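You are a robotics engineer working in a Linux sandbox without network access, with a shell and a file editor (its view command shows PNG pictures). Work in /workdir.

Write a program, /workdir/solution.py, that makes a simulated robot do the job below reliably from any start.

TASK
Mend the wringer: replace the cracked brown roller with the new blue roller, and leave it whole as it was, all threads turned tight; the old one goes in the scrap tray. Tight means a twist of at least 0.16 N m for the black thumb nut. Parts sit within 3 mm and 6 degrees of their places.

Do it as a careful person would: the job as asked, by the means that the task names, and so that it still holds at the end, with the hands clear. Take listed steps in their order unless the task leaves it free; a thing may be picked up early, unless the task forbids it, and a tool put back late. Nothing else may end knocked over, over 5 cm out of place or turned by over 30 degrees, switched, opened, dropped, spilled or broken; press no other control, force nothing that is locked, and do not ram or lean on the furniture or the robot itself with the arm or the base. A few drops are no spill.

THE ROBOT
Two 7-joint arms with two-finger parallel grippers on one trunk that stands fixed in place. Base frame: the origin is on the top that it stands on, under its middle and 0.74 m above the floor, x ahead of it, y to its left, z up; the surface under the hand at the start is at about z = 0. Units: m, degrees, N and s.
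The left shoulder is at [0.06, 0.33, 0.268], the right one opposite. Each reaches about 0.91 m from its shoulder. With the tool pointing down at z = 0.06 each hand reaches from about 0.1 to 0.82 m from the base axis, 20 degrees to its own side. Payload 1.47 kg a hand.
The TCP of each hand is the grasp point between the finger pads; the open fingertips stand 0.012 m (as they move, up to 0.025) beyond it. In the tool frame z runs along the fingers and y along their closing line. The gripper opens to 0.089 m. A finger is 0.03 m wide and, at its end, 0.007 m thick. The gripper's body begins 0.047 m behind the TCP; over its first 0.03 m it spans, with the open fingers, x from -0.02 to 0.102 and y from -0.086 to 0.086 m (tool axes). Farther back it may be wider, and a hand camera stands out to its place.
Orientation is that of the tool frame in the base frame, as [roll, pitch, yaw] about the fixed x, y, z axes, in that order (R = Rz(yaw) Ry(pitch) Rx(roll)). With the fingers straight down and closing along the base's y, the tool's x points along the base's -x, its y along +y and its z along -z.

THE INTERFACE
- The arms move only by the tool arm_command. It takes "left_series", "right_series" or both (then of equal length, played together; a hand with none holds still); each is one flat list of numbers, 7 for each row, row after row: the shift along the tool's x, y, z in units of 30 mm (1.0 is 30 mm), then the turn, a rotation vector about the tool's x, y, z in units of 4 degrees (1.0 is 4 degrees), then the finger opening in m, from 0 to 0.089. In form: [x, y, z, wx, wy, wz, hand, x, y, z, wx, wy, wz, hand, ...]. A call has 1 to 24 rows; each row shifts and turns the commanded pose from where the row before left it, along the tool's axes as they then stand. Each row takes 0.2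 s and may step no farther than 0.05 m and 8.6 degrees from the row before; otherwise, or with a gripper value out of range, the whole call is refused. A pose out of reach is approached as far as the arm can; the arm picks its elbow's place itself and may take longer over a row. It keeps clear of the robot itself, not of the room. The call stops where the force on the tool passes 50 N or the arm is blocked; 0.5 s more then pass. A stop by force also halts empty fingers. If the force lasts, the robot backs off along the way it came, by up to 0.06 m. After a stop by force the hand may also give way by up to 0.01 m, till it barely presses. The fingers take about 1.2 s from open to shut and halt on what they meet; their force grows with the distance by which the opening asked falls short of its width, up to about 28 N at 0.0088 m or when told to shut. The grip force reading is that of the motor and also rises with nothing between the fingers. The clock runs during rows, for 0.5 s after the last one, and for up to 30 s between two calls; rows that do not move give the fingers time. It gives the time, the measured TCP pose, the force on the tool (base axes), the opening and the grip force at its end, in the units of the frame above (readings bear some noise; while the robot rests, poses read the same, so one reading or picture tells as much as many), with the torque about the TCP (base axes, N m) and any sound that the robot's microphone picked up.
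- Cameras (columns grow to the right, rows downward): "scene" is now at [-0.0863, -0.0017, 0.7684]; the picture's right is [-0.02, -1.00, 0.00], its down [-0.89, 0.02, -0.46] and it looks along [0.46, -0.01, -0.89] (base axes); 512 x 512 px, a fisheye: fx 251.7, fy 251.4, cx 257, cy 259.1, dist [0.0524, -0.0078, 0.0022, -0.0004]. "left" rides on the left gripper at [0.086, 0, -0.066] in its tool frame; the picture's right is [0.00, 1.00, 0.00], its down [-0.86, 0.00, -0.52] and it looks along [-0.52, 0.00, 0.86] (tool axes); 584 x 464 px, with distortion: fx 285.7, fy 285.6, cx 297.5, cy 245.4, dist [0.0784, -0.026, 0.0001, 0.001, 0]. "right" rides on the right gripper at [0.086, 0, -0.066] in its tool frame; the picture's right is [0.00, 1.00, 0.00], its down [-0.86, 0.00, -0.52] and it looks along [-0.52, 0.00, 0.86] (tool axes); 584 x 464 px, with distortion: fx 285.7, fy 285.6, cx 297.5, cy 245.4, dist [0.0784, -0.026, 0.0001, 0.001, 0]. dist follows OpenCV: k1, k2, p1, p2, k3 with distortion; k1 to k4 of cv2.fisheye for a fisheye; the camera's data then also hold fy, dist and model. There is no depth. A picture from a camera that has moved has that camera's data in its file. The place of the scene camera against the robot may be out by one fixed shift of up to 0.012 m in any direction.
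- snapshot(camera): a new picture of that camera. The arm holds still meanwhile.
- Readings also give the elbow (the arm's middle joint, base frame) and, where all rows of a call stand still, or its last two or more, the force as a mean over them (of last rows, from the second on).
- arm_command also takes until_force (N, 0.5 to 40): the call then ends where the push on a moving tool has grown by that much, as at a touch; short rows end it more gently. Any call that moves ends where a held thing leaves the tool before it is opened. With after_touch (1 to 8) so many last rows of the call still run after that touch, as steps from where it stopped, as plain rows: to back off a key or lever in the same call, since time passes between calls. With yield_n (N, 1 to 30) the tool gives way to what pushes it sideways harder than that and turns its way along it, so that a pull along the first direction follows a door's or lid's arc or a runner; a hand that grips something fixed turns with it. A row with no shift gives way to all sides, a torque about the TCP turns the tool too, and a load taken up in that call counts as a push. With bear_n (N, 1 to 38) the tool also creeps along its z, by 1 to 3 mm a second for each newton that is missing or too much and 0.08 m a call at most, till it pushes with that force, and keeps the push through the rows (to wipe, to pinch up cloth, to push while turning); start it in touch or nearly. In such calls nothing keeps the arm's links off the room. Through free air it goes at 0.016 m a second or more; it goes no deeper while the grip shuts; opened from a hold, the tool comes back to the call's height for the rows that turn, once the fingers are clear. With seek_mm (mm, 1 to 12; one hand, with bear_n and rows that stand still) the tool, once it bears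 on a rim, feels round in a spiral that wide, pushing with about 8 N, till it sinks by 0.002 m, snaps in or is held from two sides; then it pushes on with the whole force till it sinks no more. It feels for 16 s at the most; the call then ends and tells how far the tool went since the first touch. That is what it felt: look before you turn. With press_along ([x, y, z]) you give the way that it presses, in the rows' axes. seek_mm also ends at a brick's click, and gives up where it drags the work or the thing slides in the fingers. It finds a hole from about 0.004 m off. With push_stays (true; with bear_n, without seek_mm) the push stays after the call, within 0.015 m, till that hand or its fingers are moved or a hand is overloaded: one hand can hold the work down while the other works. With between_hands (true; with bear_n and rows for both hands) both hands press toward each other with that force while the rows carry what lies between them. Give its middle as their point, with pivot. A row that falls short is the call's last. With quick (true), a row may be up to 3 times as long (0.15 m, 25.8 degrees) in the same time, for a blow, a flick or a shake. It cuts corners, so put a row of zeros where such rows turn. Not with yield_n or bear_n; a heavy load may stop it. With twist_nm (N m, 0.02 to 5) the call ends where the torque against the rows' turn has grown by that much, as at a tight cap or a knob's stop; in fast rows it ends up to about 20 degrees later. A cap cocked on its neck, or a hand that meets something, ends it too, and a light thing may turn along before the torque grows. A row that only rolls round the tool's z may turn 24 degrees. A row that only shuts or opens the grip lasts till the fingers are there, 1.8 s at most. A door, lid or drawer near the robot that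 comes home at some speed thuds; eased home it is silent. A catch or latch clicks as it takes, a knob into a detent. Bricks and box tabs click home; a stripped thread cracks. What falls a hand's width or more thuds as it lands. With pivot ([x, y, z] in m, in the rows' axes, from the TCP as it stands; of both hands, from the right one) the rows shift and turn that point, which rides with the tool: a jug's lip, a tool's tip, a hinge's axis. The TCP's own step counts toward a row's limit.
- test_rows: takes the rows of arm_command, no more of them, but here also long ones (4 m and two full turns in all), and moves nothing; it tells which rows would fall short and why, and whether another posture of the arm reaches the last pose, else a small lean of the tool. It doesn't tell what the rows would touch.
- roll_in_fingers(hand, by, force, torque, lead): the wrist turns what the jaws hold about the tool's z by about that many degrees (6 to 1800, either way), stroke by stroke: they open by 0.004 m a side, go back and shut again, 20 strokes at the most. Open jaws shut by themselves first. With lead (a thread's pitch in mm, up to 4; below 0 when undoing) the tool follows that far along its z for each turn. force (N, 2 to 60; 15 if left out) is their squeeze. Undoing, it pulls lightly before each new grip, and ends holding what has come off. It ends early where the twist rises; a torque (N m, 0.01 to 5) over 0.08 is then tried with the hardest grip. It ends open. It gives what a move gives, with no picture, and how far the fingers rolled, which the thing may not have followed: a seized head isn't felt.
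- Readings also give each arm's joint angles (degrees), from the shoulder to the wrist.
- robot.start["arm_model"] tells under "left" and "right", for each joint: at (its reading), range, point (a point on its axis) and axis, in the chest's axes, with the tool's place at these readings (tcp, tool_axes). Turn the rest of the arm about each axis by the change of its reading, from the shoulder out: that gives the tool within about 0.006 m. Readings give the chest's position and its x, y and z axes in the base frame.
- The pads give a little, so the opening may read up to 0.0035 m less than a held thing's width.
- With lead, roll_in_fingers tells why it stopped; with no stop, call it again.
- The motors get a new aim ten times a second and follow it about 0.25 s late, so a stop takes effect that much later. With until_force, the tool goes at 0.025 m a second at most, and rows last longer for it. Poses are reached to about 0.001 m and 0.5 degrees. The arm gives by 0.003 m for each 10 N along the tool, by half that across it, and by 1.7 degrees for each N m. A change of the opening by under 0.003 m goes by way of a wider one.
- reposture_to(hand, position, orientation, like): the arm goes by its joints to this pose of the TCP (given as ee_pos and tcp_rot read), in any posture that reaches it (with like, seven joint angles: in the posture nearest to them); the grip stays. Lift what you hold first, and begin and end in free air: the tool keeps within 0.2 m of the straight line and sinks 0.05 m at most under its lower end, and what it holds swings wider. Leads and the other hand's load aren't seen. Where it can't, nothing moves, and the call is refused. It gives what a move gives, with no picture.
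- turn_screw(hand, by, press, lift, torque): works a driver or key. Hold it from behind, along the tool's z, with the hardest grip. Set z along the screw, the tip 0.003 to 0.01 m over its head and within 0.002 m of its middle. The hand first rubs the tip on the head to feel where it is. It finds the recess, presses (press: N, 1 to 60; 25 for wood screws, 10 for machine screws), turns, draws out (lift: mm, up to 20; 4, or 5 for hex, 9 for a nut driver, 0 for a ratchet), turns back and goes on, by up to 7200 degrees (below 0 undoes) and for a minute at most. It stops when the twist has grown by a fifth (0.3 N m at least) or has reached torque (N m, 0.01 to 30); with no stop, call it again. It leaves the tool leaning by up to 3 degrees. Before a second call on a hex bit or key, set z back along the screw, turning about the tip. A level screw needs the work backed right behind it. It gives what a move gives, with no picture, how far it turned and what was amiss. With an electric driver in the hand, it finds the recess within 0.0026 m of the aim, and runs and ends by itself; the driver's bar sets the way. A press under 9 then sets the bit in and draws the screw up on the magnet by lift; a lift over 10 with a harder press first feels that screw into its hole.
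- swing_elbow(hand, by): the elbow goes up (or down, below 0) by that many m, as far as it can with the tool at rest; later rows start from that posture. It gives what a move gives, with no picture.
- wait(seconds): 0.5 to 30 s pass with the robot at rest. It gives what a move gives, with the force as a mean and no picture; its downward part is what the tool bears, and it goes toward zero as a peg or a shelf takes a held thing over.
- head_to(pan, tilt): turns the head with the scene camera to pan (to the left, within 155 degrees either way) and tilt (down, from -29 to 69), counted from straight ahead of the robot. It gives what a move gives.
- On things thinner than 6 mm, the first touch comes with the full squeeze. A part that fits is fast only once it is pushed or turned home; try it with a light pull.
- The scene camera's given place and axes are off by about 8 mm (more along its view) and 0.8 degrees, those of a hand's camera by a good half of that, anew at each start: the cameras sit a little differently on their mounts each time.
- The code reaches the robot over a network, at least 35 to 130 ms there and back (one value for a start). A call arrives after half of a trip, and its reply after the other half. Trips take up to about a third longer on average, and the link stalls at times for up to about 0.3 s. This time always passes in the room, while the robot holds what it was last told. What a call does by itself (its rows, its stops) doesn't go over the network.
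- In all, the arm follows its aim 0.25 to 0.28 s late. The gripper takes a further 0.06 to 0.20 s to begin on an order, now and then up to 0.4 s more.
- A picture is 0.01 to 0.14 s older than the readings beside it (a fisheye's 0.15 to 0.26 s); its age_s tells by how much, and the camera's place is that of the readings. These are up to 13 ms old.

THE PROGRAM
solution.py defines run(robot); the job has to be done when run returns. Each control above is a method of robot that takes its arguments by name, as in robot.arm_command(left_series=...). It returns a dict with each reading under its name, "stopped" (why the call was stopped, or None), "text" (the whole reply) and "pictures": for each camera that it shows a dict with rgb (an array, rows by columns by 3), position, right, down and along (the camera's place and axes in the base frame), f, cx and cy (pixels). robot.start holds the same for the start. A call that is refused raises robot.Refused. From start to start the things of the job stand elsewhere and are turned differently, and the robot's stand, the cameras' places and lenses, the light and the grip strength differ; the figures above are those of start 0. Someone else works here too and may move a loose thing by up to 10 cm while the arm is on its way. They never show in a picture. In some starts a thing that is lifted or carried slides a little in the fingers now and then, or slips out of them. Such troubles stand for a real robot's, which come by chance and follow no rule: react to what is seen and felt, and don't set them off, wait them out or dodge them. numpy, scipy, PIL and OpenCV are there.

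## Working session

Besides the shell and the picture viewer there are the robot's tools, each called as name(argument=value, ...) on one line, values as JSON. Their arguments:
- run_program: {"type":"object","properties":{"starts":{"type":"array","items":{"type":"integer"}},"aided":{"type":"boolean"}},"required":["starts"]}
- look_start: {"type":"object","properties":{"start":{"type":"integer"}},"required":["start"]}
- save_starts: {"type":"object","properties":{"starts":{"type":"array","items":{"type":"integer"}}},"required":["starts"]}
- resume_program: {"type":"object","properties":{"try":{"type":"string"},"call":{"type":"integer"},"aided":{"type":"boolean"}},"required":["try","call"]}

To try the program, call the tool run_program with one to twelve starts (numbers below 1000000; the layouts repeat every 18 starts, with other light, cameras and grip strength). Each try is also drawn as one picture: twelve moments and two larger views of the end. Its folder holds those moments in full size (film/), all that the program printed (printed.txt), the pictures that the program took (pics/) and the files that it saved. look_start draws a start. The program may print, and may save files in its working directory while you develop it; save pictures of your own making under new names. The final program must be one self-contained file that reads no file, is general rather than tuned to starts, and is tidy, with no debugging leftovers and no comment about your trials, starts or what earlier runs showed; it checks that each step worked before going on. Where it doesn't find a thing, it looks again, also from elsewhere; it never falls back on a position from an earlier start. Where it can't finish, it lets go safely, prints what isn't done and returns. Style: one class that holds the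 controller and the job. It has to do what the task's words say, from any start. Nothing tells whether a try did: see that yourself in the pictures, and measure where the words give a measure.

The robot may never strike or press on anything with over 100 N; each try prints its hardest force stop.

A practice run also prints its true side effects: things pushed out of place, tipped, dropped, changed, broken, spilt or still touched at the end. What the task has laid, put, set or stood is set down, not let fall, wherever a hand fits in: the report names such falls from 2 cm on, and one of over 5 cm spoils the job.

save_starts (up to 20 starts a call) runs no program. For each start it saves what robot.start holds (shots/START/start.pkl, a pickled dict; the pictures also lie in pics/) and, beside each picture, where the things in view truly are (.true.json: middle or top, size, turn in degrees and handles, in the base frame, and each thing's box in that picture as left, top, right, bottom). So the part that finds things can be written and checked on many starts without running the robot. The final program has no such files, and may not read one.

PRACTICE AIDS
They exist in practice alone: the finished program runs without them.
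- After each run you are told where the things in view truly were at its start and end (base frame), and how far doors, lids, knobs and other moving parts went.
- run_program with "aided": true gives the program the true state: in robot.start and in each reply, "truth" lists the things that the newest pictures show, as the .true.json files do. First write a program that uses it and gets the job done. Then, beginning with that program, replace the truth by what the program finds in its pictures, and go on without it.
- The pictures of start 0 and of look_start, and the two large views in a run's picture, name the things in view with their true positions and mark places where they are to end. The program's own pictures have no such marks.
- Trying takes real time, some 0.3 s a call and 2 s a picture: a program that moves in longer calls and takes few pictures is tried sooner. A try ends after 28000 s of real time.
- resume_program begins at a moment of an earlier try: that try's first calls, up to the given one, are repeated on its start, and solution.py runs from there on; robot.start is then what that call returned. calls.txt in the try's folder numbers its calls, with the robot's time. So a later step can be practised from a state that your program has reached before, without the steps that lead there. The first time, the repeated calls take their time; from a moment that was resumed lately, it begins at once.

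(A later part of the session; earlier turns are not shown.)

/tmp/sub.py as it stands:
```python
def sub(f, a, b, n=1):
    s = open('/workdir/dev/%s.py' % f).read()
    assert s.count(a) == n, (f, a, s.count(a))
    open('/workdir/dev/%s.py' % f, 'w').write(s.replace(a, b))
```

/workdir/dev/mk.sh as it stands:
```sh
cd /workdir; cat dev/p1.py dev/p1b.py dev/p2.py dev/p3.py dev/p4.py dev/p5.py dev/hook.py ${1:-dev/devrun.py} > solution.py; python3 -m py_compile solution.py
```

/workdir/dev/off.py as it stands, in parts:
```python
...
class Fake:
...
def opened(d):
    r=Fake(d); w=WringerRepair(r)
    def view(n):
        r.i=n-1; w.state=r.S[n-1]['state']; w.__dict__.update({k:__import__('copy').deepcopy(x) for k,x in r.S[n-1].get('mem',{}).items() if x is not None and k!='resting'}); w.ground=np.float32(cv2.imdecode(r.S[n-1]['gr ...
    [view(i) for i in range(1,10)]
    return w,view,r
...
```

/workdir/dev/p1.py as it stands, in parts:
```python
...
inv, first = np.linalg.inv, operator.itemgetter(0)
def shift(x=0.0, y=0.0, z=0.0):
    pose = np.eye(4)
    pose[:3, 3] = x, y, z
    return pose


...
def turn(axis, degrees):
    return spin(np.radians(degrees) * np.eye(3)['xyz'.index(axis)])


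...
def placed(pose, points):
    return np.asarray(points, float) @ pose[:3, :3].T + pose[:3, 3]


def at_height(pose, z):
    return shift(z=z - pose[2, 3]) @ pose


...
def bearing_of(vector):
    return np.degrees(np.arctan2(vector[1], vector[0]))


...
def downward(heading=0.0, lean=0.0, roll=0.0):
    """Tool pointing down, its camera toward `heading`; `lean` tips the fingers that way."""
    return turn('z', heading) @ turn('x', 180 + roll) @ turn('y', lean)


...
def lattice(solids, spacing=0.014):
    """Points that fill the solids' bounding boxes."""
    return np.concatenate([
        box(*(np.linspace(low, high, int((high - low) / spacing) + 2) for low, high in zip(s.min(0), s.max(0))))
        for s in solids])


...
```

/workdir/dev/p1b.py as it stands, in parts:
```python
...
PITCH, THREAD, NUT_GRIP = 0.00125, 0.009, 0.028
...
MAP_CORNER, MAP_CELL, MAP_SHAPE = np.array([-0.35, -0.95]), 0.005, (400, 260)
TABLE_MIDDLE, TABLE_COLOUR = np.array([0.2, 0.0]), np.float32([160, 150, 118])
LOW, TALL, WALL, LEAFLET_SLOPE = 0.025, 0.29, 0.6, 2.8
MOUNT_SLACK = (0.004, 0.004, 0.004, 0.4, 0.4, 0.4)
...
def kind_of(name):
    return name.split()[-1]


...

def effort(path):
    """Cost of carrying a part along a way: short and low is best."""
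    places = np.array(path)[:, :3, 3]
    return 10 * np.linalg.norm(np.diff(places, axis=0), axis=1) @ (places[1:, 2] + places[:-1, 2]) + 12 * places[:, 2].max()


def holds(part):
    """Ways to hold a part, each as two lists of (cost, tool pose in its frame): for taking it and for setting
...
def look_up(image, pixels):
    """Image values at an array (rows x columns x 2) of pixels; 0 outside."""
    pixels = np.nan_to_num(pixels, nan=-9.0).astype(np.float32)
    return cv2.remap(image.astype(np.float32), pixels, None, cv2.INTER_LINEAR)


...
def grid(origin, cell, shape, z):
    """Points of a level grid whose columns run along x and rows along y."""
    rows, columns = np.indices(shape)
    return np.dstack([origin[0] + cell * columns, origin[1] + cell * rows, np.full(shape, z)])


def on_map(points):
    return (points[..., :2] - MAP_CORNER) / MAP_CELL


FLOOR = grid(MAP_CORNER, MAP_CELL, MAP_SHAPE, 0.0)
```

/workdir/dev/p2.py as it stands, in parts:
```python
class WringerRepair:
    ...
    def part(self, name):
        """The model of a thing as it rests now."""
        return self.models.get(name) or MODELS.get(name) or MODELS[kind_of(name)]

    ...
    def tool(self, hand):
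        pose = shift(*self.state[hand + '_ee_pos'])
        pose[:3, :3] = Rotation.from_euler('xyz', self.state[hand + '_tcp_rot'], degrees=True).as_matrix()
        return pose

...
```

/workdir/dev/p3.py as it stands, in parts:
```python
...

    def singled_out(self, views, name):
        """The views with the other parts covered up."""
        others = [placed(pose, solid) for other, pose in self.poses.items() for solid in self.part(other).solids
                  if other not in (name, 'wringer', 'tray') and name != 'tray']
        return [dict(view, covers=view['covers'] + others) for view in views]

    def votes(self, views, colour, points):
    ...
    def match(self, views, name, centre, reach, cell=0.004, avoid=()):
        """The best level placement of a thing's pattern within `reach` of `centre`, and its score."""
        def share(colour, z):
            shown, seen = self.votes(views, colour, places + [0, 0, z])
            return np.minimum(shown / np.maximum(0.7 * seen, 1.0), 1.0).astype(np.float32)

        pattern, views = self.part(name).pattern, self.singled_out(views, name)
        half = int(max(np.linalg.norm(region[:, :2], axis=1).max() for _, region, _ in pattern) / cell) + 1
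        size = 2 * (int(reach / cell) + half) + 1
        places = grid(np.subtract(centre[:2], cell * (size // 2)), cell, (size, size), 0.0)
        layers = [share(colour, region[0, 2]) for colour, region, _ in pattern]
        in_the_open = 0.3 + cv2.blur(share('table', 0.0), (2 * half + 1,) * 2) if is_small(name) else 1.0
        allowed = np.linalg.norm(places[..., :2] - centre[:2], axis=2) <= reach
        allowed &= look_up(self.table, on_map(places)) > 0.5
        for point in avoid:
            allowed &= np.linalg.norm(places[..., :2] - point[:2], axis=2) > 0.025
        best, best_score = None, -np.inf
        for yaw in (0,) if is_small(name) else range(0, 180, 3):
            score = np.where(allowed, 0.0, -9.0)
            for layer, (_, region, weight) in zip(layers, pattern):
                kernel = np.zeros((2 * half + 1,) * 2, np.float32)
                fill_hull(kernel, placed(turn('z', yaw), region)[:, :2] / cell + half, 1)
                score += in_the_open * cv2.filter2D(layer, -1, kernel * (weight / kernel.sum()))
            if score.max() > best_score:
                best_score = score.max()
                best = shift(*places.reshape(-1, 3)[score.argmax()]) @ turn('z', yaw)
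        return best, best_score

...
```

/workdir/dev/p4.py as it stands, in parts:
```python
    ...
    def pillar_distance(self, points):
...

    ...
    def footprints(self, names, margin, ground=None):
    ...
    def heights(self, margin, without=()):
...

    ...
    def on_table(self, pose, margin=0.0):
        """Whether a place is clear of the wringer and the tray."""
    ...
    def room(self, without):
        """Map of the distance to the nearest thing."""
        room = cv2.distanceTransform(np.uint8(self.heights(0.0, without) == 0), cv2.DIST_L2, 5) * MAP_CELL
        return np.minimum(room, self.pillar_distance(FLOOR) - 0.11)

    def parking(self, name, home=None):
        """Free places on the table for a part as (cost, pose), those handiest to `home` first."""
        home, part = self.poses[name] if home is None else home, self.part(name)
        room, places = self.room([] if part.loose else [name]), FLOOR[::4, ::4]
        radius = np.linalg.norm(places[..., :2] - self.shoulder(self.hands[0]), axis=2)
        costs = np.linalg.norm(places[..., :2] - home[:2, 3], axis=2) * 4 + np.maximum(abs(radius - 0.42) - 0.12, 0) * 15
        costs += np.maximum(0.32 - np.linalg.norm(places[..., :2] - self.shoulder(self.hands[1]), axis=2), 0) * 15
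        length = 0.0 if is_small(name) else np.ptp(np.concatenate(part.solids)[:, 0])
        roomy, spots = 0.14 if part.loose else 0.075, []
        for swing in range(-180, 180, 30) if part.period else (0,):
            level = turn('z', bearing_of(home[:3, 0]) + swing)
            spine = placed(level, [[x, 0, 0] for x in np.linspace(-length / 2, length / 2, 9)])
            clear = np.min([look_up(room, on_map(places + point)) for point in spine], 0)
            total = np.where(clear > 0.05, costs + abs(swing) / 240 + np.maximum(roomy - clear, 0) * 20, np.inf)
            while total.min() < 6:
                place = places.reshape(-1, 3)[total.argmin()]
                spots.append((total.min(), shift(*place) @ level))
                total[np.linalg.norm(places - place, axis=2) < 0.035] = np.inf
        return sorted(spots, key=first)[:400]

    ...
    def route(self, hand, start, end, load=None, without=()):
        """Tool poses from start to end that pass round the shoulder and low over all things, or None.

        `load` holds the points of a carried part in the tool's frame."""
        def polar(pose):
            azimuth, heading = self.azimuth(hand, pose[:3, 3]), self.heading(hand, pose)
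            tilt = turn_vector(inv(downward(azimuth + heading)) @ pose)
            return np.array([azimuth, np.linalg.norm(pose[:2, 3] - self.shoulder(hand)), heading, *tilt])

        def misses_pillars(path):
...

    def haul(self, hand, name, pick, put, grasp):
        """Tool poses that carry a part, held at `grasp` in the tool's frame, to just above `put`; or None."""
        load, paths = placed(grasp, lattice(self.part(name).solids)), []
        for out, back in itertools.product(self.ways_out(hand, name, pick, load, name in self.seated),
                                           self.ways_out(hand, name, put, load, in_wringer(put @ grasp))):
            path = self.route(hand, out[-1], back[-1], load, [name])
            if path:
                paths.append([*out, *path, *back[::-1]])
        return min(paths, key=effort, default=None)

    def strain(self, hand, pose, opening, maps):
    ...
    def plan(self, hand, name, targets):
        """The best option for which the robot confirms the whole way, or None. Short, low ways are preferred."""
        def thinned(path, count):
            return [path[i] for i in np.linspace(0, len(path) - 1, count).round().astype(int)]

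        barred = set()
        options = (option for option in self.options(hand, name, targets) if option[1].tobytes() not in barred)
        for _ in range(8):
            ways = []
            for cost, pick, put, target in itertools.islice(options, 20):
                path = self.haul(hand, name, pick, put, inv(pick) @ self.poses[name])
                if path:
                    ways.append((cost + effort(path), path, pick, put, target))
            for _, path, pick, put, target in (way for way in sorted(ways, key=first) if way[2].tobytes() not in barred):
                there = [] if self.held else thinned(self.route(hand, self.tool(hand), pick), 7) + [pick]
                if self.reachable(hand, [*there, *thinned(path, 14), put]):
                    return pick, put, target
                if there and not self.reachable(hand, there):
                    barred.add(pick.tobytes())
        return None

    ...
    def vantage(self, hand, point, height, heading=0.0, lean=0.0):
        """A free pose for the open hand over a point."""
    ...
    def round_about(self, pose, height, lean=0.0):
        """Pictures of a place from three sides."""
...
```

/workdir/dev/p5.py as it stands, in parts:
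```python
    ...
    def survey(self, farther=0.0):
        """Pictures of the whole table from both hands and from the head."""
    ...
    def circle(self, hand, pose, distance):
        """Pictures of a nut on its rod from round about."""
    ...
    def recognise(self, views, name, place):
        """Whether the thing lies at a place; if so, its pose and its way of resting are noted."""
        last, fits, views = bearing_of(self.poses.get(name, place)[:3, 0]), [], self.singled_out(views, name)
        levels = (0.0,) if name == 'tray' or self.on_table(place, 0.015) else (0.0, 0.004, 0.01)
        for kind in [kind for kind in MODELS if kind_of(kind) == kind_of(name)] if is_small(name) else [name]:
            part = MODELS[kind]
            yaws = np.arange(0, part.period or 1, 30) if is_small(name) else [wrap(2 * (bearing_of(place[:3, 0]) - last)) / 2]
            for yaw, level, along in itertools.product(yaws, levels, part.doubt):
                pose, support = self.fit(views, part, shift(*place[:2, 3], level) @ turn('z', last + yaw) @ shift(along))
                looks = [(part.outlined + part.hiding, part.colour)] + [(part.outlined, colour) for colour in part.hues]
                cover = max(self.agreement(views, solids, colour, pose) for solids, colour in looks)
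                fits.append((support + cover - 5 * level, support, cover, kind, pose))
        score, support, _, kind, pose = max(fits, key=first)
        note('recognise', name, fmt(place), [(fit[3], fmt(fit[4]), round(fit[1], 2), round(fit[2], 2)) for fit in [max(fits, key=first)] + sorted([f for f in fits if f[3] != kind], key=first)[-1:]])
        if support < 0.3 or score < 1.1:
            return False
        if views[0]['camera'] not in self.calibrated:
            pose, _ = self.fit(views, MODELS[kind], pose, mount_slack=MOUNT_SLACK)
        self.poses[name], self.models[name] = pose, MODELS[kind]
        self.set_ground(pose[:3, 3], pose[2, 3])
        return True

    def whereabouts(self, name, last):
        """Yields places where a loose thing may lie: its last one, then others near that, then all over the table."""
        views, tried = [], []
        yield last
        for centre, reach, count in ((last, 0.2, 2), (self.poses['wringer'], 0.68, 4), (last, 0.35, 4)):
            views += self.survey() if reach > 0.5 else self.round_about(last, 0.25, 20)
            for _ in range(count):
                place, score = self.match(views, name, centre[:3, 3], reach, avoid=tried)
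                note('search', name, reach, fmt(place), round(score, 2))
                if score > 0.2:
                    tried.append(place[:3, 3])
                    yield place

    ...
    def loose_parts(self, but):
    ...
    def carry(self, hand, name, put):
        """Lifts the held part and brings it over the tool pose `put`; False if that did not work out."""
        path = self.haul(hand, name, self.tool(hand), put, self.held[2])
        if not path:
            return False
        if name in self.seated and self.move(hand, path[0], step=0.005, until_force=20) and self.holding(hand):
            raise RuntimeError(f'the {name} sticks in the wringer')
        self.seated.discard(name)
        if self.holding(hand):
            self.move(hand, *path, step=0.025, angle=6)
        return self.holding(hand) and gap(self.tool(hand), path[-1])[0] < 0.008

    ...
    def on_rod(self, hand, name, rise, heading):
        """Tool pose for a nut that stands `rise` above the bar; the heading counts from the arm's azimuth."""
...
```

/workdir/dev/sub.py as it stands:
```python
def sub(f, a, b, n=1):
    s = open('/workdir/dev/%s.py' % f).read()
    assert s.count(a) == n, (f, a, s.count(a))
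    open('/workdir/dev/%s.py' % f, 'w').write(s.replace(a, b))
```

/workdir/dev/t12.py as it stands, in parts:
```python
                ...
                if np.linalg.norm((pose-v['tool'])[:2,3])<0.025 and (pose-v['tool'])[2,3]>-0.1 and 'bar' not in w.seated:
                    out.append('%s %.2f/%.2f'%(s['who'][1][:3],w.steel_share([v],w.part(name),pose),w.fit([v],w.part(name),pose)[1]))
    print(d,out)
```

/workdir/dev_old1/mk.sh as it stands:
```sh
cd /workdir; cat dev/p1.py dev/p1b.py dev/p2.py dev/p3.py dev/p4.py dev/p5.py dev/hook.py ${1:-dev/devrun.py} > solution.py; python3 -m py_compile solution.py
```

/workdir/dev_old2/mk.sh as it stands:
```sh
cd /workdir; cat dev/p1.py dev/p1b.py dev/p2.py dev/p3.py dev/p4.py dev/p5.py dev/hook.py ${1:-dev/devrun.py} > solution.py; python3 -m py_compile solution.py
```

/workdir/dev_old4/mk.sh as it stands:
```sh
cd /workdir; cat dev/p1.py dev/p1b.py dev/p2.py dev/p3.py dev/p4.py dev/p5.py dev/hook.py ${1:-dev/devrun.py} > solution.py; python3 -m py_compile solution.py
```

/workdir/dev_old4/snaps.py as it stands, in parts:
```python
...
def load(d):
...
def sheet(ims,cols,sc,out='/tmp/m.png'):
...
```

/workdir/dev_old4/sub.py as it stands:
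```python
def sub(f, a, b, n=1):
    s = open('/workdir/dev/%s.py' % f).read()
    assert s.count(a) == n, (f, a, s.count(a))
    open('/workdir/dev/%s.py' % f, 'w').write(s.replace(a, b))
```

View /workdir/runs/028_start310/film.png

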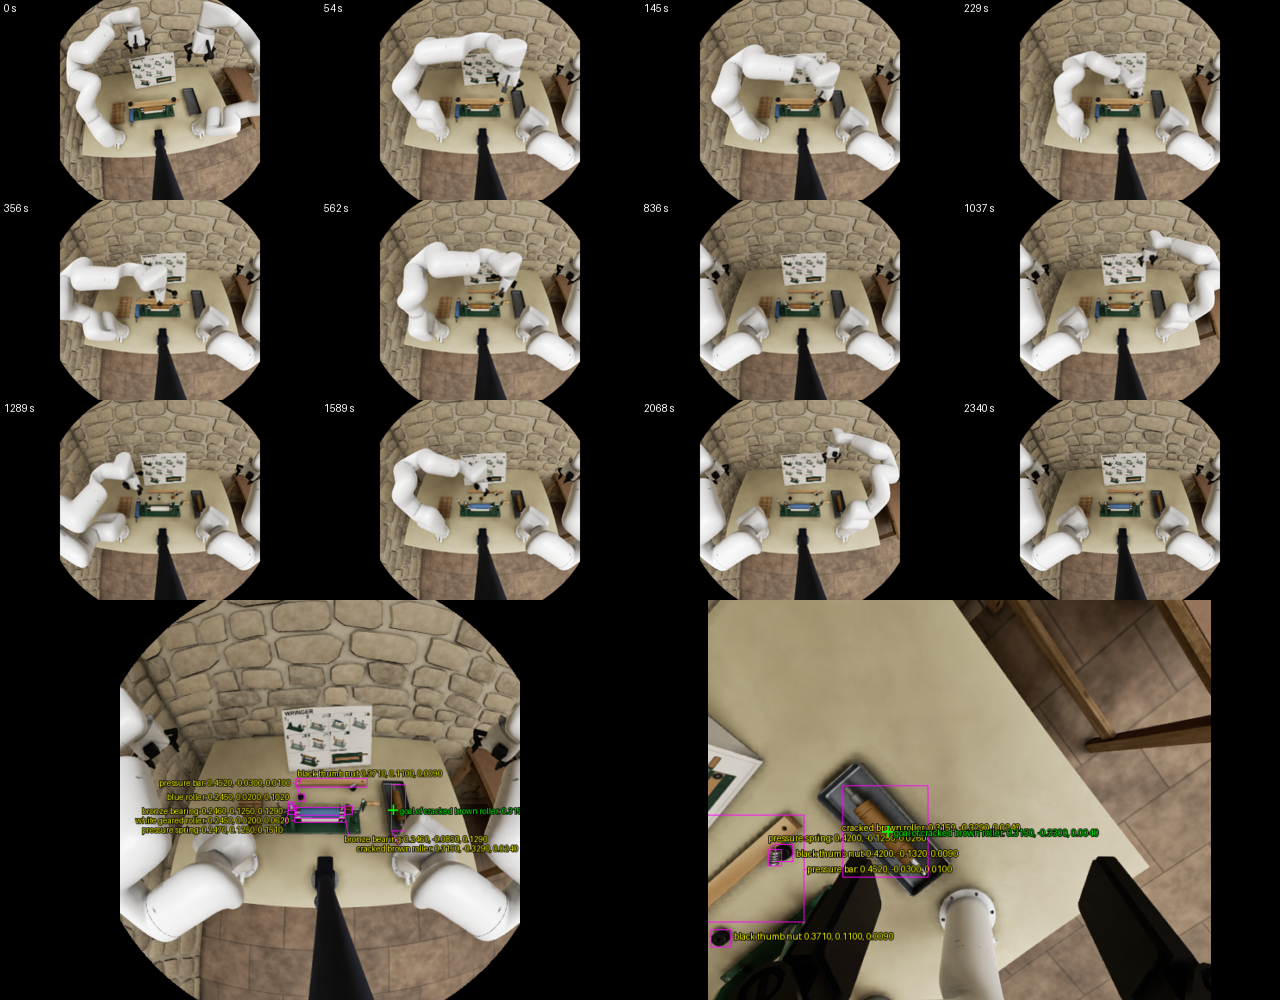

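```bash
cd /workdir; ls runs/028_start310/pics | wc -l; ls runs/028_start310/pics | head -4;  ls runs/028_start310/pics | tail -4; sh dev/mk.sh
```

```text
456
000_left.json
000_left.png
000_right.json
000_right.png
992_right.json
992_right.png
994_right.json
994_right.png
```

run_program(starts=[310], aided=true)

```text
start 310: the program ran to its end; ended at 1562 s after 733 calls; force stops 0; side effects: none; picture: runs/029_start310/film.png
truly, at the start (base frame, m): white geared roller middle [0.244, 0.02, 0.062], turned -90.0 degrees; blue roller middle [0.257, 0.21, 0.02], turned -179.0 degrees; pressure bar middle [0.244, 0.02, 0.176], turned -90.0 degrees; black thumb nut middle [0.245, 0.17, 0.195], turned -90.0 degrees; black thumb nut middle [0.245, -0.13, 0.195], turned -90.0 degrees; cracked brown roller middle [0.244, 0.02, 0.102], turned -90.0 degrees; wringer scrap top [0.315, -0.33, 0.004], turned -90.0 degrees; leaflet middle [0.642, -0.02, 0.133], turned -83.0 degrees
truly, at the end (base frame, m): white geared roller middle [0.244, 0.02, 0.062], turned -90.0 degrees; blue roller middle [0.245, 0.02, 0.102], turned -90.0 degrees; pressure bar middle [0.244, 0.02, 0.176], turned -90.0 degrees; black thumb nut middle [0.245, 0.17, 0.195], turned 104.0 degrees; black thumb nut middle [0.245, -0.13, 0.195], turned -4.0 degrees; cracked brown roller middle [0.314, -0.331, 0.024], turned 180.0 degrees; wringer scrap top [0.315, -0.33, 0.004], turned -90.0 degrees
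done 1562.0
```

```bash
cd /workdir; grep -E "^#" runs/029_start310/log.txt | grep -B3 -A28 DROPPED | cut -c1-220 | head -60; python3 - <<'E'
import json,glob
F=sorted(glob.glob('/workdir/runs/028_start310/pics/*.json'))
print(' '.join('%s(%s)'%(f.split('/')[-1][:5],','.join('%.2f'%x for x in json.load(open(f))['position'])) for f in F[28:75]))
E
```

```text
# plan far bearing left True ([256.5, -85.1, 141.7], 180.0) [-0.53  0.   -0.85] ([381.7, -30.0, 33.7], 180.0) [-0.53  0.   -0.85]
# set down far bearing 0.7 True
# plan near bearing left True ([256.7, 124.9, 141.7], 180.0) [-0.53  0.   -0.85] ([360.1, 35.8, 33.7], -150.0) [-0.46 -0.26 -0.85]
# DROPPED near bearing ([352.4, 120.0, 116.3], -178.0) 0.0103
# match near bearing ([340.1, 129.8, 0.0], 0.0) 0.98
# recognise near bearing ([340.1, 129.8, 0.0], 0.0) [('edgewise bearing', ([337.6, 131.4, 0.0], 144.1), (0.75), (0.8)), ('bearing', ([336.5, 131.6, 0.0], 55.6), (0.72), (0.79))]
# match near nut ([400.9, 83.7, 0.0], 0.0) 0.93
# match near nut ([400.9, 83.7, 0.0], 0.0) 0.94
# recognise near nut ([400.9, 83.7, 0.0], 0.0) [('nut', ([401.8, 83.7, 0.0], 109.3), (0.95), (0.89)), ('upturned nut', ([402.4, 83.5, 0.0], 109.3), (0.37), (0.8))]
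# match tray ([302.1, -332.6, 0.0], 3.0) 0.66
# recognise tray ([302.1, -332.6, 0.0], 3.0) [('tray', ([318.3, -326.7, 0.0], -179.2), (0.49), (0.86))]
# plan old roller left True ([245.0, 19.9, 109.0], -90.0) [-0.  0. -1.] ([314.9, -329.9, 31.0], 179.9) [ 0.  0. -1.]
# set down old roller 5.7 True
# match tray ([310.9, -329.9, 0.0], 177.0) 0.51
# recognise tray ([310.9, -329.9, 0.0], 177.0) [('tray', ([314.9, -330.4, 0.0], 179.6), (0.88), (0.79))]
# recognise old roller ([314.3, -330.5, 4.0], 179.9) [('old roller', ([314.3, -331.7, 0.0], 179.6), (1.0), (0.84))]
# in tray [[-0.117, 0.002, 0.0], [0.119, 0.001, 0.0]]
# match new roller ([256.1, 209.4, 0.0], 0.0) 0.95
# recognise new roller ([256.1, 209.4, 0.0], 0.0) [('new roller', ([256.9, 209.0, 0.0], 0.6), (0.8), (0.95))]
# plan new roller left True ([291.1, 211.5, 35.3], 178.4) [-0.26 -0.14 -0.96] ([245.0, 54.1, 117.4], -90.0) [-0.   -0.26 -0.97]
# confirm new roller ([256.7, 210.2, 0.0], 0.7) 0.99 1.2 0.1
# fit in new roller [0. 0.] -0.1 [ 0.5 -0.6]
# confirm new roller ([245.2, 19.4, 82.0], -89.9) 0.83 0.6 0.1
# match near bearing ([339.6, 129.4, 0.0], 0.0) 1.13
# recognise near bearing ([339.6, 129.4, 0.0], 0.0) [('edgewise bearing', ([337.8, 131.5, 0.0], 143.5), (0.74), (0.79)), ('lying bearing', ([337.5, 131.9, 0.0], 142.7), (0.71), (0.77))]
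# plan near bearing left False ([337.8, 131.5, 32.5], 8.5) [ 0. -0. -1.] ([570.0, 350.0, 32.5], 23.5) [ 0. -0. -1.]
# confirm near bearing ([335.1, 131.3, 0.0], 148.1) 0.65 2.7 4.7
# set down near bearing 0.0 True
# match near bearing ([565.0, 350.6, 0.0], 0.0) 1.5
# recognise near bearing ([565.0, 350.6, 0.0], 0.0) [('edgewise bearing', ([566.1, 349.2, 0.0], -178.7), (0.85), (0.75)), ('lying bearing', ([565.8, 349.3, 0.0], -179.0), (0.73), (0.73))]
# plan near bearing left True ([554.7, 349.0, 31.5], -178.7) [ 0.42  0.01 -0.91] ([569.6, 368.4, 28.0], -88.7) [ 0.02 -0.87 -0.5 ]
# confirm near bearing ([564.2, 349.3, 0.0], -179.8) 0.86 1.8 1.0
1006_(0.05,-0.13,0.18) 1008_(0.05,-0.13,0.18) 1010_(0.05,-0.13,0.18) 1016_(0.03,-0.13,0.17) 1018_(0.03,-0.13,0.15) 1020_(0.03,-0.13,0.15) 1027_(0.55,-0.26,0.35) 1030_(0.51,-0.12,0.34) 1032_(0.65,-0.15,0.34) 1035_(0.55,-0.31,0.35) 1038_(0.52,-0.17,0.35) 1040_(0.66,-0.22,0.34) 1043_(0.41,-0.37,0.15) 1047_(0.39,-0.22,0.15) 1049_(0.53,-0.28,0.14) 1052_(0.39,-0.43,0.15) 1055_(0.40,-0.29,0.15) 1057_(0.53,-0.37,0.15) 240_l(0.28,-0.09,0.34) 244_l(0.37,-0.03,0.34) 246_l(0.38,-0.13,0.34) 249_l(0.30,-0.10,0.19) 252_l(0.42,-0.01,0.15) 255_l(0.44,-0.16,0.21) 258_l(0.37,-0.06,0.27) 262_l(0.47,0.06,0.27) 264_l(0.52,-0.09,0.27) 267_l(0.28,-0.12,0.25) 270_l(0.41,-0.03,0.19) 273_l(0.42,-0.18,0.23) 276_l(0.31,-0.12,0.19) 279_l(0.43,-0.03,0.15) 281_l(0.45,-0.18,0.20) 285_l(0.30,-0.11,0.19) 288_l(0.42,-0.02,0.15) 290_l(0.43,-0.17,0.20) 293_l(0.20,-0.14,0.25) 297_l(0.34,-0.07,0.31) 299_l(0.33,-0.22,0.31) 302_l(0.33,-0.10,0.34) 306_l(0.41,-0.04,0.34) 308_l(0.42,-0.14,0.34) 315_r(0.55,-0.22,0.36) 319_r(0.50,-0.08,0.33) 321_r(0.64,-0.10,0.34) 326_r(0.55,-0.18,0.35) 329_r(0.49,-0.05,0.32)
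```

```bash
cd /workdir && cat > dev/pics.py <<'E'
import sys,glob,cv2
sys.path.insert(0,'/workdir/dev')
from snaps import sheet
d,cols,sc=sys.argv[1],int(sys.argv[2]),float(sys.argv[3]); ims=[]
for n in sys.argv[4:]:
    f=glob.glob('%s/pics/%03d_*.png'%(d,int(n)))[0]; im=cv2.imread(f)[:,:,::-1].copy(); cv2.putText(im,f.split('/')[-1][:-4],(5,25),0,0.8,(255,0,0),2); ims.append(im)
sheet(ims,cols,sc)
E
ls runs/028_start310/pics/*.png | sed 's/.*\///; s/_.*//' | sort -n | tr '\n' ' ' | cut -c1-420; python3 dev/pics.py runs/028_start310 3 0.9 244 252 255 270 279 281
```

```text
000 000 000 012 015 017 020 022 024 027 029 031 037 039 042 044 051 053 056 058 064 066 069 071 078 080 083 085 240 244 246 249 252 255 258 262 264 267 270 273 276 279 281 285 288 290 293 297 299 302 306 308 315 319 321 326 329 331 335 338 340 347 349 352 354 356 358 360 362 364 372 374 376 383 386 388 396 399 401 407 410 412 415 418 420 428 431 433 436 440 442 448 451 453 457 460 462 465 468 470 478 481 483 488 491 
```

View /tmp/m.png

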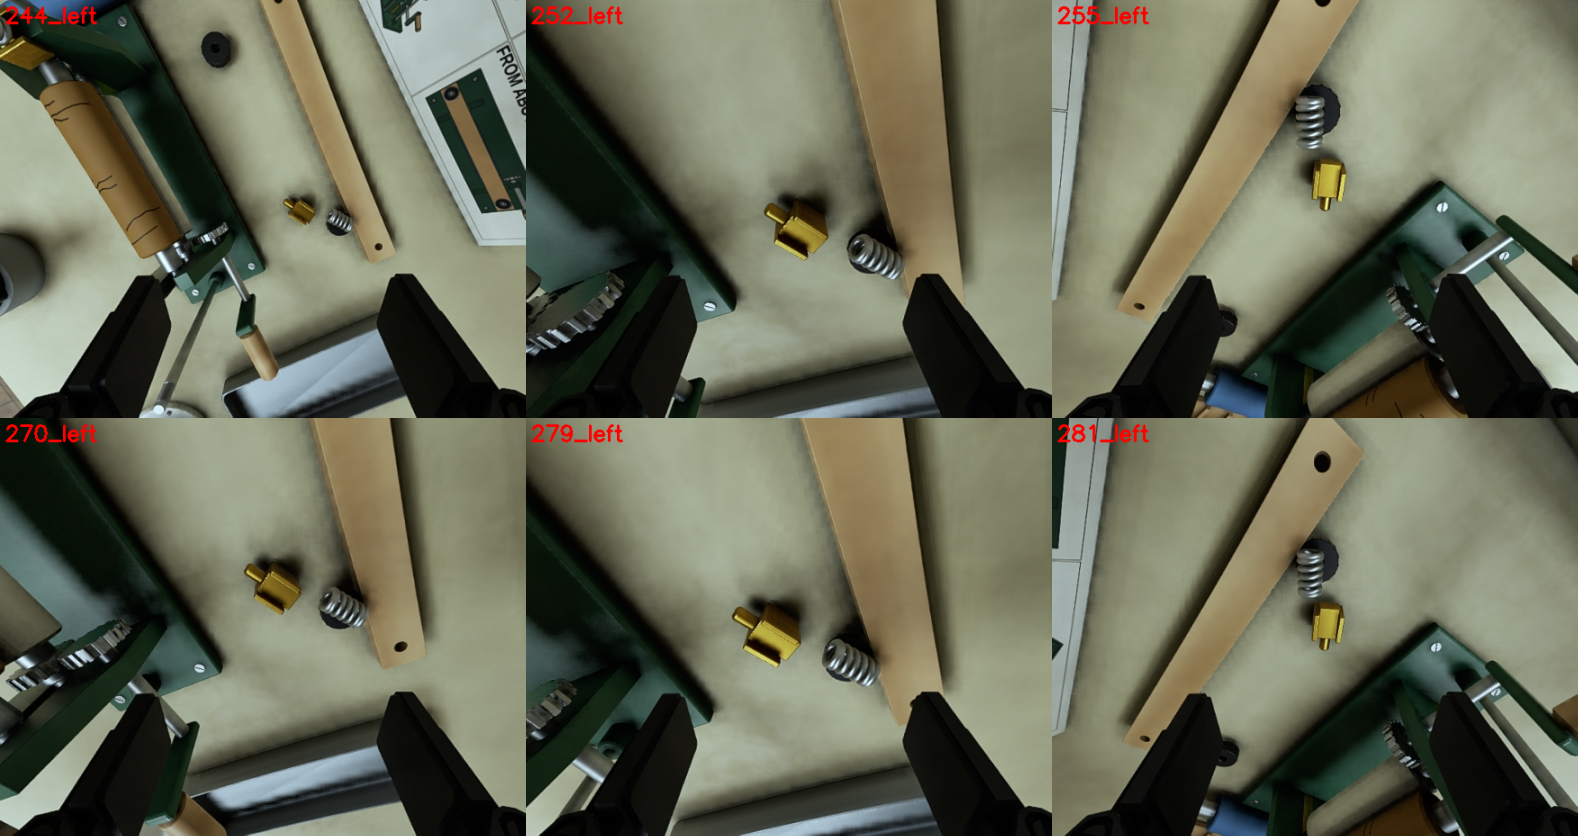

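```bash
cd /workdir && cat > /tmp/e.py <<'E'
exec(open('/workdir/dev/sub.py').read())
def anysub(old,new):
    fs=[p for p in ('p1','p1b','p2','p3','p4','p5') if old in open('/workdir/dev/%s.py'%p).read()]
    assert len(fs)==1,(old,fs); sub(fs[0],old,new)
anysub('''    def singled_out(self, views, name):
        """The views with the other parts covered up."""
        others = [placed(pose, solid) for other, pose in self.poses.items() for solid in self.part(other).solids
                  if other not in (name, 'wringer', 'tray') and name != 'tray']
        return [dict(view, covers=view['covers'] + others) for view in views]
''','''    def singled_out(self, views, name, level):
        """The views with the other parts covered up as far as they stand above the level on which a thing rests."""
        others = [placed(pose, solid) for other, pose in self.poses.items() for solid in self.part(other).solids
                  if other not in (name, 'wringer', 'tray') and name != 'tray']
        others = [solid for solid in others if solid[:, 2].max() > level + 0.005]
        return [dict(view, covers=view['covers'] + others) for view in views]
''')
anysub('''        """The best level placement of a thing's pattern within `reach` of `centre`, and its score."""''',
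'''        """The best placement of a thing's pattern on the level of `centre` and within `reach` of it, and its score."""''')
anysub("self.singled_out(views, name)\n        half", "self.singled_out(views, name, centre[2])\n        half")
anysub("places = grid(np.subtract(centre[:2], cell * (size // 2)), cell, (size, size), 0.0)","places = grid(centre - cell * (size // 2), cell, (size, size), centre[2])")
anysub("np.linalg.norm(places[..., :2] - centre[:2], axis=2) <= reach","np.linalg.norm(places - centre, axis=2) <= reach")
anysub("allowed &= np.linalg.norm(places[..., :2] - point[:2], axis=2) > 0.025","allowed &= np.linalg.norm((places - point) * [1, 1, 2], axis=2) > 0.025")
anysub("np.array([0.2, 0.0]), np.float32","np.array([0.2, 0.0, 0.0]), np.float32")
anysub("LOW, TALL, WALL, LEAFLET_SLOPE = 0.025, 0.29, 0.6, 2.8","PERCH, LOW, TALL, WALL, LEAFLET_SLOPE = 0.018, 0.025, 0.29, 0.6, 2.8")
anysub('''        last, fits, views = bearing_of(self.poses.get(name, place)[:3, 0]), [], self.singled_out(views, name)
        levels = (0.0,) if name == 'tray' or self.on_table(place, 0.015) else (0.0, 0.004, 0.01)
''','''        last, fits, views = bearing_of(self.poses.get(name, place)[:3, 0]), [], self.singled_out(views, name, place[2, 3])
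        levels = (0.0,) if name == 'tray' or self.on_table(place, 0.015) else (0.0, 0.004, 0.01)
        levels = (PERCH, PERCH - 0.005, 0.0) if place[2, 3] > 0.011 else levels
''')
anysub('''        """Yields places where a loose thing may lie: its last one, then others near that, then all over the table."""
        views, tried = [], []
        yield last
        for centre, reach, count in ((last, 0.2, 2), (self.poses['wringer'], 0.68, 4), (last, 0.35, 4)):
            views += self.survey() if reach > 0.5 else self.round_about(last, 0.25, 20)
            for _ in range(count):
                place, score = self.match(views, name, centre[:3, 3], reach, avoid=tried)
''','''        """Yields places where a loose thing may lie: its last one, then others near that, then all over the table.

        Where it is not on the table, it may be perched on something low."""
        views, tried = [], []
        yield last
        for centre, reach, count in ((last, 0.2, 2), (self.poses['wringer'], 0.68, 4), (last, 0.35, 4)):
            views += self.survey() if reach > 0.5 else self.round_about(last, 0.25, 20)
            for level in [0.0] * count + [PERCH] * (count // 2) * (name != 'tray'):
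                place, score = self.match(views, name, at_height(centre, level)[:3, 3], reach, avoid=tried)
''')
# spacing
anysub('''def effort(path):
    """Cost of carrying a part along a way: short and low is best."""
    places = np.array(path)[:, :3, 3]
    return 10 * np.linalg.norm(np.diff(places, axis=0), axis=1) @ (places[1:, 2] + places[:-1, 2]) + 12 * places[:, 2].max()


''','')
anysub('''def on_map(points):''','''def distances(heights):
    """Map of the distance to the nearest thing on a height map."""
    return cv2.distanceTransform(np.uint8(heights == 0), cv2.DIST_L2, 5) * MAP_CELL


def on_map(points):''')
anysub('''        """Map of the distance to the nearest thing."""
        room = cv2.distanceTransform(np.uint8(self.heights(0.0, without) == 0), cv2.DIST_L2, 5) * MAP_CELL
        return np.minimum(room, self.pillar_distance(FLOOR) - 0.11)
''','''        return np.minimum(distances(self.heights(0.0, without)), self.pillar_distance(FLOOR) - 0.11)

    def nearness(self, name):
        """Map of the risk that a part, should it fall there, meets one of the other loose parts."""
        return np.maximum(1 - distances(self.footprints(self.loose_parts(name), 0.0)) / 0.14, 0)
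''')
anysub('''        roomy, spots = 0.14 if part.loose else 0.075, []
''','''        cramped, spots = np.maximum((0.14 if part.loose else 0.075) - room, 0) * 20 + 2.5 * self.nearness(name), []
''')
anysub('''            spine = placed(level, [[x, 0, 0] for x in np.linspace(-length / 2, length / 2, 9)])
            clear = np.min([look_up(room, on_map(places + point)) for point in spine], 0)
            total = np.where(clear > 0.05, costs + abs(swing) / 240 + np.maximum(roomy - clear, 0) * 20, np.inf)
''','''            spine = [on_map(places + x * level[:3, 0]) for x in np.linspace(-length / 2, length / 2, 9)]
            total = costs + abs(swing) / 240 + np.max([look_up(cramped, cells) for cells in spine], 0)
            total[np.min([look_up(room, cells) for cells in spine], 0) < 0.05] = np.inf
''')
anysub('''    def haul(self, hand, name, pick, put, grasp):
        """Tool poses that carry a part, held at `grasp` in the tool's frame, to just above `put`; or None."""
        load, paths = placed(grasp, lattice(self.part(name).solids)), []
''','''    def effort(self, name, path, load):
        """Cost of carrying a part along a way: best is short, low and well clear of the other loose parts."""
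        places = np.array(path)[:, :3, 3]
        steps = np.linalg.norm(np.diff(places, axis=0), axis=1)
        near = look_up(self.nearness(name), on_map(np.array([placed(tool, load) for tool in path]))).max(1)
        return steps @ (10 * (places[1:, 2] + places[:-1, 2]) + 8 * near[1:]) + 12 * places[:, 2].max()

    def haul(self, hand, name, pick, put, grasp):
        """The effort and the tool poses that carry a part, held at `grasp` in the tool's frame, to just above `put`."""
        load, paths = placed(grasp, lattice(self.part(name).solids)), []
''')
anysub("        return min(paths, key=effort, default=None)\n","        return min(((self.effort(name, path, load), path) for path in paths), key=first, default=(np.inf, None))\n")
anysub('''                path = self.haul(hand, name, pick, put, inv(pick) @ self.poses[name])
                if path:
                    ways.append((cost + effort(path), path, pick, put, target))''','''                effort, path = self.haul(hand, name, pick, put, inv(pick) @ self.poses[name])
                if path:
                    ways.append((cost + effort, path, pick, put, target))''')
anysub("        path = self.haul(hand, name, self.tool(hand), put, self.held[2])","        _, path = self.haul(hand, name, self.tool(hand), put, self.held[2])")
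anysub(" or None. Short, low ways are preferred."," or None.")
E
python3 /tmp/e.py && sh dev/mk.sh && grep -n "singled_out\|TABLE_MIDDLE\|\.match(" dev/p*.py | cut -c1-170; cat dev/t28.py | head -40
```

```text
dev/p1b.py:33:TABLE_MIDDLE, TABLE_COLOUR = np.array([0.2, 0.0, 0.0]), np.float32([160, 150, 118])
dev/p3.py:29:    def singled_out(self, views, name, level):
dev/p3.py:51:        pattern, views = self.part(name).pattern, self.singled_out(views, name, centre[2])
dev/p5.py:21:            pose, score = self.match(views, name, TABLE_MIDDLE, 0.85, 0.006)
dev/p5.py:25:                pose, score = self.match(views, name, TABLE_MIDDLE, 0.85, 0.006)
dev/p5.py:100:        last, fits, views = bearing_of(self.poses.get(name, place)[:3, 0]), [], self.singled_out(views, name, place[2, 3])
dev/p5.py:130:                place, score = self.match(views, name, at_height(centre, level)[:3, 3], reach, avoid=tried)
dev/p5.py:141:                place, score = self.match(views, name, aim[:3, 3], reach, 0.002 if is_small(name) else 0.004)
dev/p5.py:358:        place, score = self.match(self.round_about(below, 0.25, 20), name, below[:3, 3], 0.2)
exec(open('/workdir/dev/off.py').read())
for d,name in (('017_start19','near bearing'),('017_start30','near bearing'),('018_start23','old roller')):
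    w,view,r=opened('/workdir/runs/'+d)
    V=[view(i) for i in range(1,9)]; view(10); w.mount={k:np.eye(4) for k in w.mount}; w.poses={k:w.poses[k] for k in ('wringer','tray','new roller')}; w.chart(V); g=w.ground
    view(len(r.S)); w.ground=g; w.models={}; print(d,fmt(w.poses[name]))
    for hand in HANDS[:1+(name=='old roller')]:
      w.opening[hand]=w.part(name).opening
      for T in ([w.parking(name)]+([[(0.0, w.poses['tray'] @ shift(z=0.004) @ turn('z', yaw)) for yaw in (0, 180)]] if name=='old roller' else [])):
        O=w.options(hand,name,T); print(hand,len(T),len(O))
        for cost,pick,put,t in O[:2]:
          print('  ',round(cost,2),fmt(pick),np.round(pick[:3,2],2),fmt(put),np.round(w.solve(hand,pick)))
```

```bash
cd /workdir && sed -i 's/levels = (PERCH, PERCH - 0.005, 0.0) if/levels = (PERCH, PERCH - 0.005) if/' dev/p5.py && cat > dev/t47.py <<'E'
exec(open('/workdir/dev/off.py').read())
from multiprocessing import Pool
def job(d):
    w,view,r=opened('runs/'+d); n=[i+1 for i,s in enumerate(r.S) if 'circle' in s['who']]; n=[a for a in n if a<40][-1]
    V=[view(i) for i in range(1,9)]; view(n); w.reachable=lambda *a:True; hand=w.hands[0]; paths=[]; out=[d]; t0=time.time()
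    def do(name,targets):
        w.opening[hand]=w.part(name).opening; T=w.vantage(hand,w.poses[name][:3,3],0.12); w.tool=lambda h:T
        if kind_of(name)=='nut' and name in w.seated:
            T=w.on_rod(hand,name,0.016,150); w.held=hand,name,inv(shift(z=NUT_GRIP)@downward()); w.seated.discard(name); w.poses[name]=T@w.held[2]
        p=w.plan(hand,name,targets(name))
        if not p: out.append(name+' NONE'); w.held=None; w.seated.discard(name); return
        e,path=w.haul(hand,name,p[0],p[1],inv(p[0])@w.poses[name]); P=np.array(path)[:,:3,3]; paths.append(P)
        out.append('%s %.2f/%.2f'%(name.replace('bearing','b').replace('roller','r'),np.linalg.norm(np.diff(P[:,:2],axis=0),axis=1).sum(),P[:,2].max()))
        w.held=None; w.seated.discard(name); w.poses[name]=p[2]
    for name in ('far nut','near nut','bar','far bearing','near bearing'): do(name,w.parking)
    do('old roller',lambda n:[(0.0,w.poses['tray']@shift(z=0.004)@turn('z',y)) for y in (0,180)])
    g=w.heights(0); do('new roller',w.seats_for)
    im=np.uint8(np.dstack([np.minimum(g*1500+60*(g>0),255),(g==0)*110,g*0]))
    im=cv2.resize(im,None,fx=2,fy=2,interpolation=cv2.INTER_NEAREST)
    for P in paths: cv2.polylines(im,[np.int32(on_map(P)*2)],False,(255,255,255),1)
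    for k in w.loose_parts(''): cv2.circle(im,tuple(np.int32(on_map(w.poses[k][:3,3])*2)),4,(0,200,255) if 'bearing' in k else (255,255,0),-1)
    return '; '.join(out)+' t%.0f'%(time.time()-t0),np.ascontiguousarray(np.rot90(im[100:740,70:440],1)[:,::-1])
with Pool(2) as p: R=p.map(job,sys.argv[1:])
print('\n'.join(r[0] for r in R)); sheet([r[1] for r in R],3,0.82)
E
time python3 dev/t47.py 027_start244 027_start246 027_start248 027_start249 027_start253 027_start254 027_start255 027_start256 027_start257 027_start259 027_start263 022_start222
```

```text
027_start244; far nut 0.14/0.25; near nut 0.17/0.25; bar 0.47/0.25; far b 0.22/0.18; near b 0.51/0.18; old r 0.51/0.17; new r 0.60/0.16 t52
027_start246; far nut 0.14/0.25; near nut 0.33/0.25; bar 0.51/0.25; far b 0.17/0.18; near b 0.13/0.25; old r 0.47/0.20; new r 0.39/0.25 t53
027_start248; far nut 0.13/0.25; near nut 0.16/0.25; bar 0.26/0.25; far b 0.38/0.18; near b 0.46/0.18; old r 0.51/0.17; new r 0.68/0.17 t48
027_start249; far nut 0.14/0.25; near nut 0.25/0.25; bar 0.52/0.25; far b 0.48/0.18; near b 0.46/0.19; old r 0.47/0.20; new r 0.23/0.26 t51
027_start253; far nut 0.13/0.25; near nut 0.33/0.25; bar 0.55/0.25; far b 0.38/0.18; near b 0.37/0.25; old r 0.49/0.18; new r 0.26/0.25 t54
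027_start254; far nut 0.13/0.25; near nut 0.15/0.25; bar 0.34/0.25; far b 0.21/0.18; near b 0.30/0.25; old r 0.47/0.18; new r 0.35/0.16 t52
027_start255; far nut 0.19/0.25; near nut 0.18/0.25; bar 0.44/0.25; far b 0.31/0.18; near b 0.48/0.18; old r 0.36/0.26; new r 0.34/0.17 t50
027_start256; far nut 0.13/0.25; near nut 0.22/0.25; bar 0.47/0.25; far b 0.13/0.18; near b 0.12/0.18; old r 0.51/0.17; new r 0.16/0.26 t44
027_start257; far nut 0.19/0.25; near nut 0.12/0.25; bar 0.48/0.25; far b 0.22/0.18; near b 0.34/0.18; old r 0.36/0.26; new r 0.27/0.19 t51
027_start259; far nut 0.14/0.25; near nut 0.33/0.25; bar 0.53/0.25; far b 0.24/0.18; near b 0.23/0.18; old r 0.51/0.17; new r 0.26/0.16 t53
027_start263; far nut 0.13/0.25; near nut 0.17/0.25; bar 0.51/0.25; far b 0.18/0.18; near b 0.30/0.18; old r 0.46/0.20; new r 0.38/0.25 t47
022_start222; far nut 0.13/0.25; near nut 0.13/0.25; bar 0.48/0.25; far b 0.12/0.18; near b 0.16/0.18; old r 0.51/0.17; new r 0.24/0.16 t52
real	5m11.717s
user	10m6.181s
sys	0m1.686s
```

View /tmp/m.png

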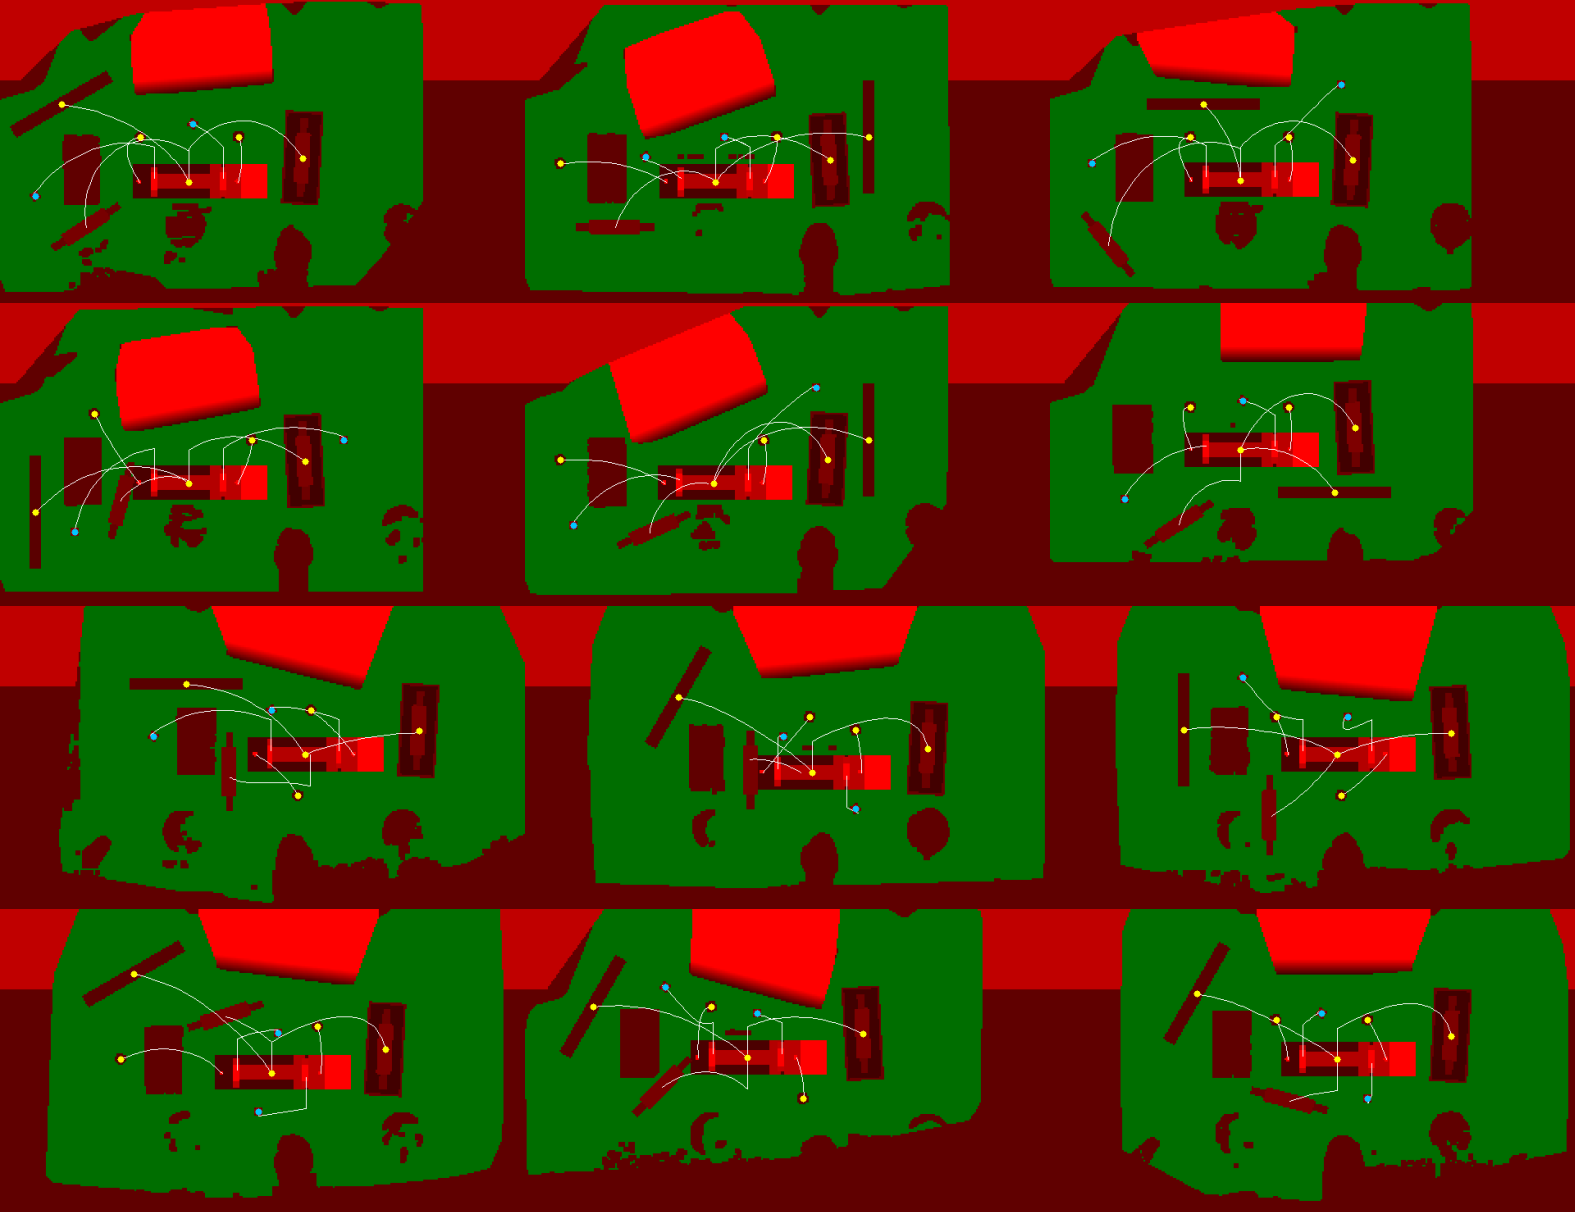

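```bash
cd /workdir; for d in runs/019_* runs/020_* runs/021_* runs/022_* runs/027_* runs/029_*; do grep -E "^# DROPPED" $d/log.txt | sed "s|^# DROPPED|${d:5} $(head -1 $d/printed.txt | cut -c1-10)|" | cut -c1-100; done
```

```text
019_start41 done 1439. near bearing ([408.7, 142.7, 94.6], -96.4)
019_start48 Stopped, a near nut ([-49.5, 609.9, 48.8], 136.3)
019_start50 done 1555. far nut ([300.8, 164.6, 157.7], 28.4)
019_start50 done 1555. new roller ([117.7, 741.5, 69.3], 54.4)
020_start206 done 1521. near bearing ([402.5, 425.1, 170.6], 179.7)
020_start210 done 1431. bar ([240.9, 773.6, 71.8], 174.8)
020_start213 done 2206. far bearing ([328.5, 218.0, 138.6], 75.8)
020_start213 done 2206. far spring ([315.0, 236.9, 94.6], 63.7)
021_start203 Stopped, a old roller ([294.9, 20.2, 151.4], -90.4)
022_start226 Stopped, a new roller ([203.8, 319.8, 164.4], 89.9) 0.0259
022_start231 done 2607. far bearing ([302.6, 215.3, 164.1], -173.2) 0.0099
022_start231 done 2607. old roller ([312.4, 294.2, 165.8], 81.3) 0.0262
022_start231 done 2607. far bearing ([349.7, 214.1, 115.1], 97.9) 0.0098
022_start231 done 2607. near nut ([136.3, 661.2, 69.7], 108.3) 0.0164
027_start246 done 1513. far bearing ([207.4, 214.7, 176.0], 180.0) 0.0181
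029_start310 done 1562. near bearing ([352.4, 120.0, 116.3], -178.0) 0.0103
```

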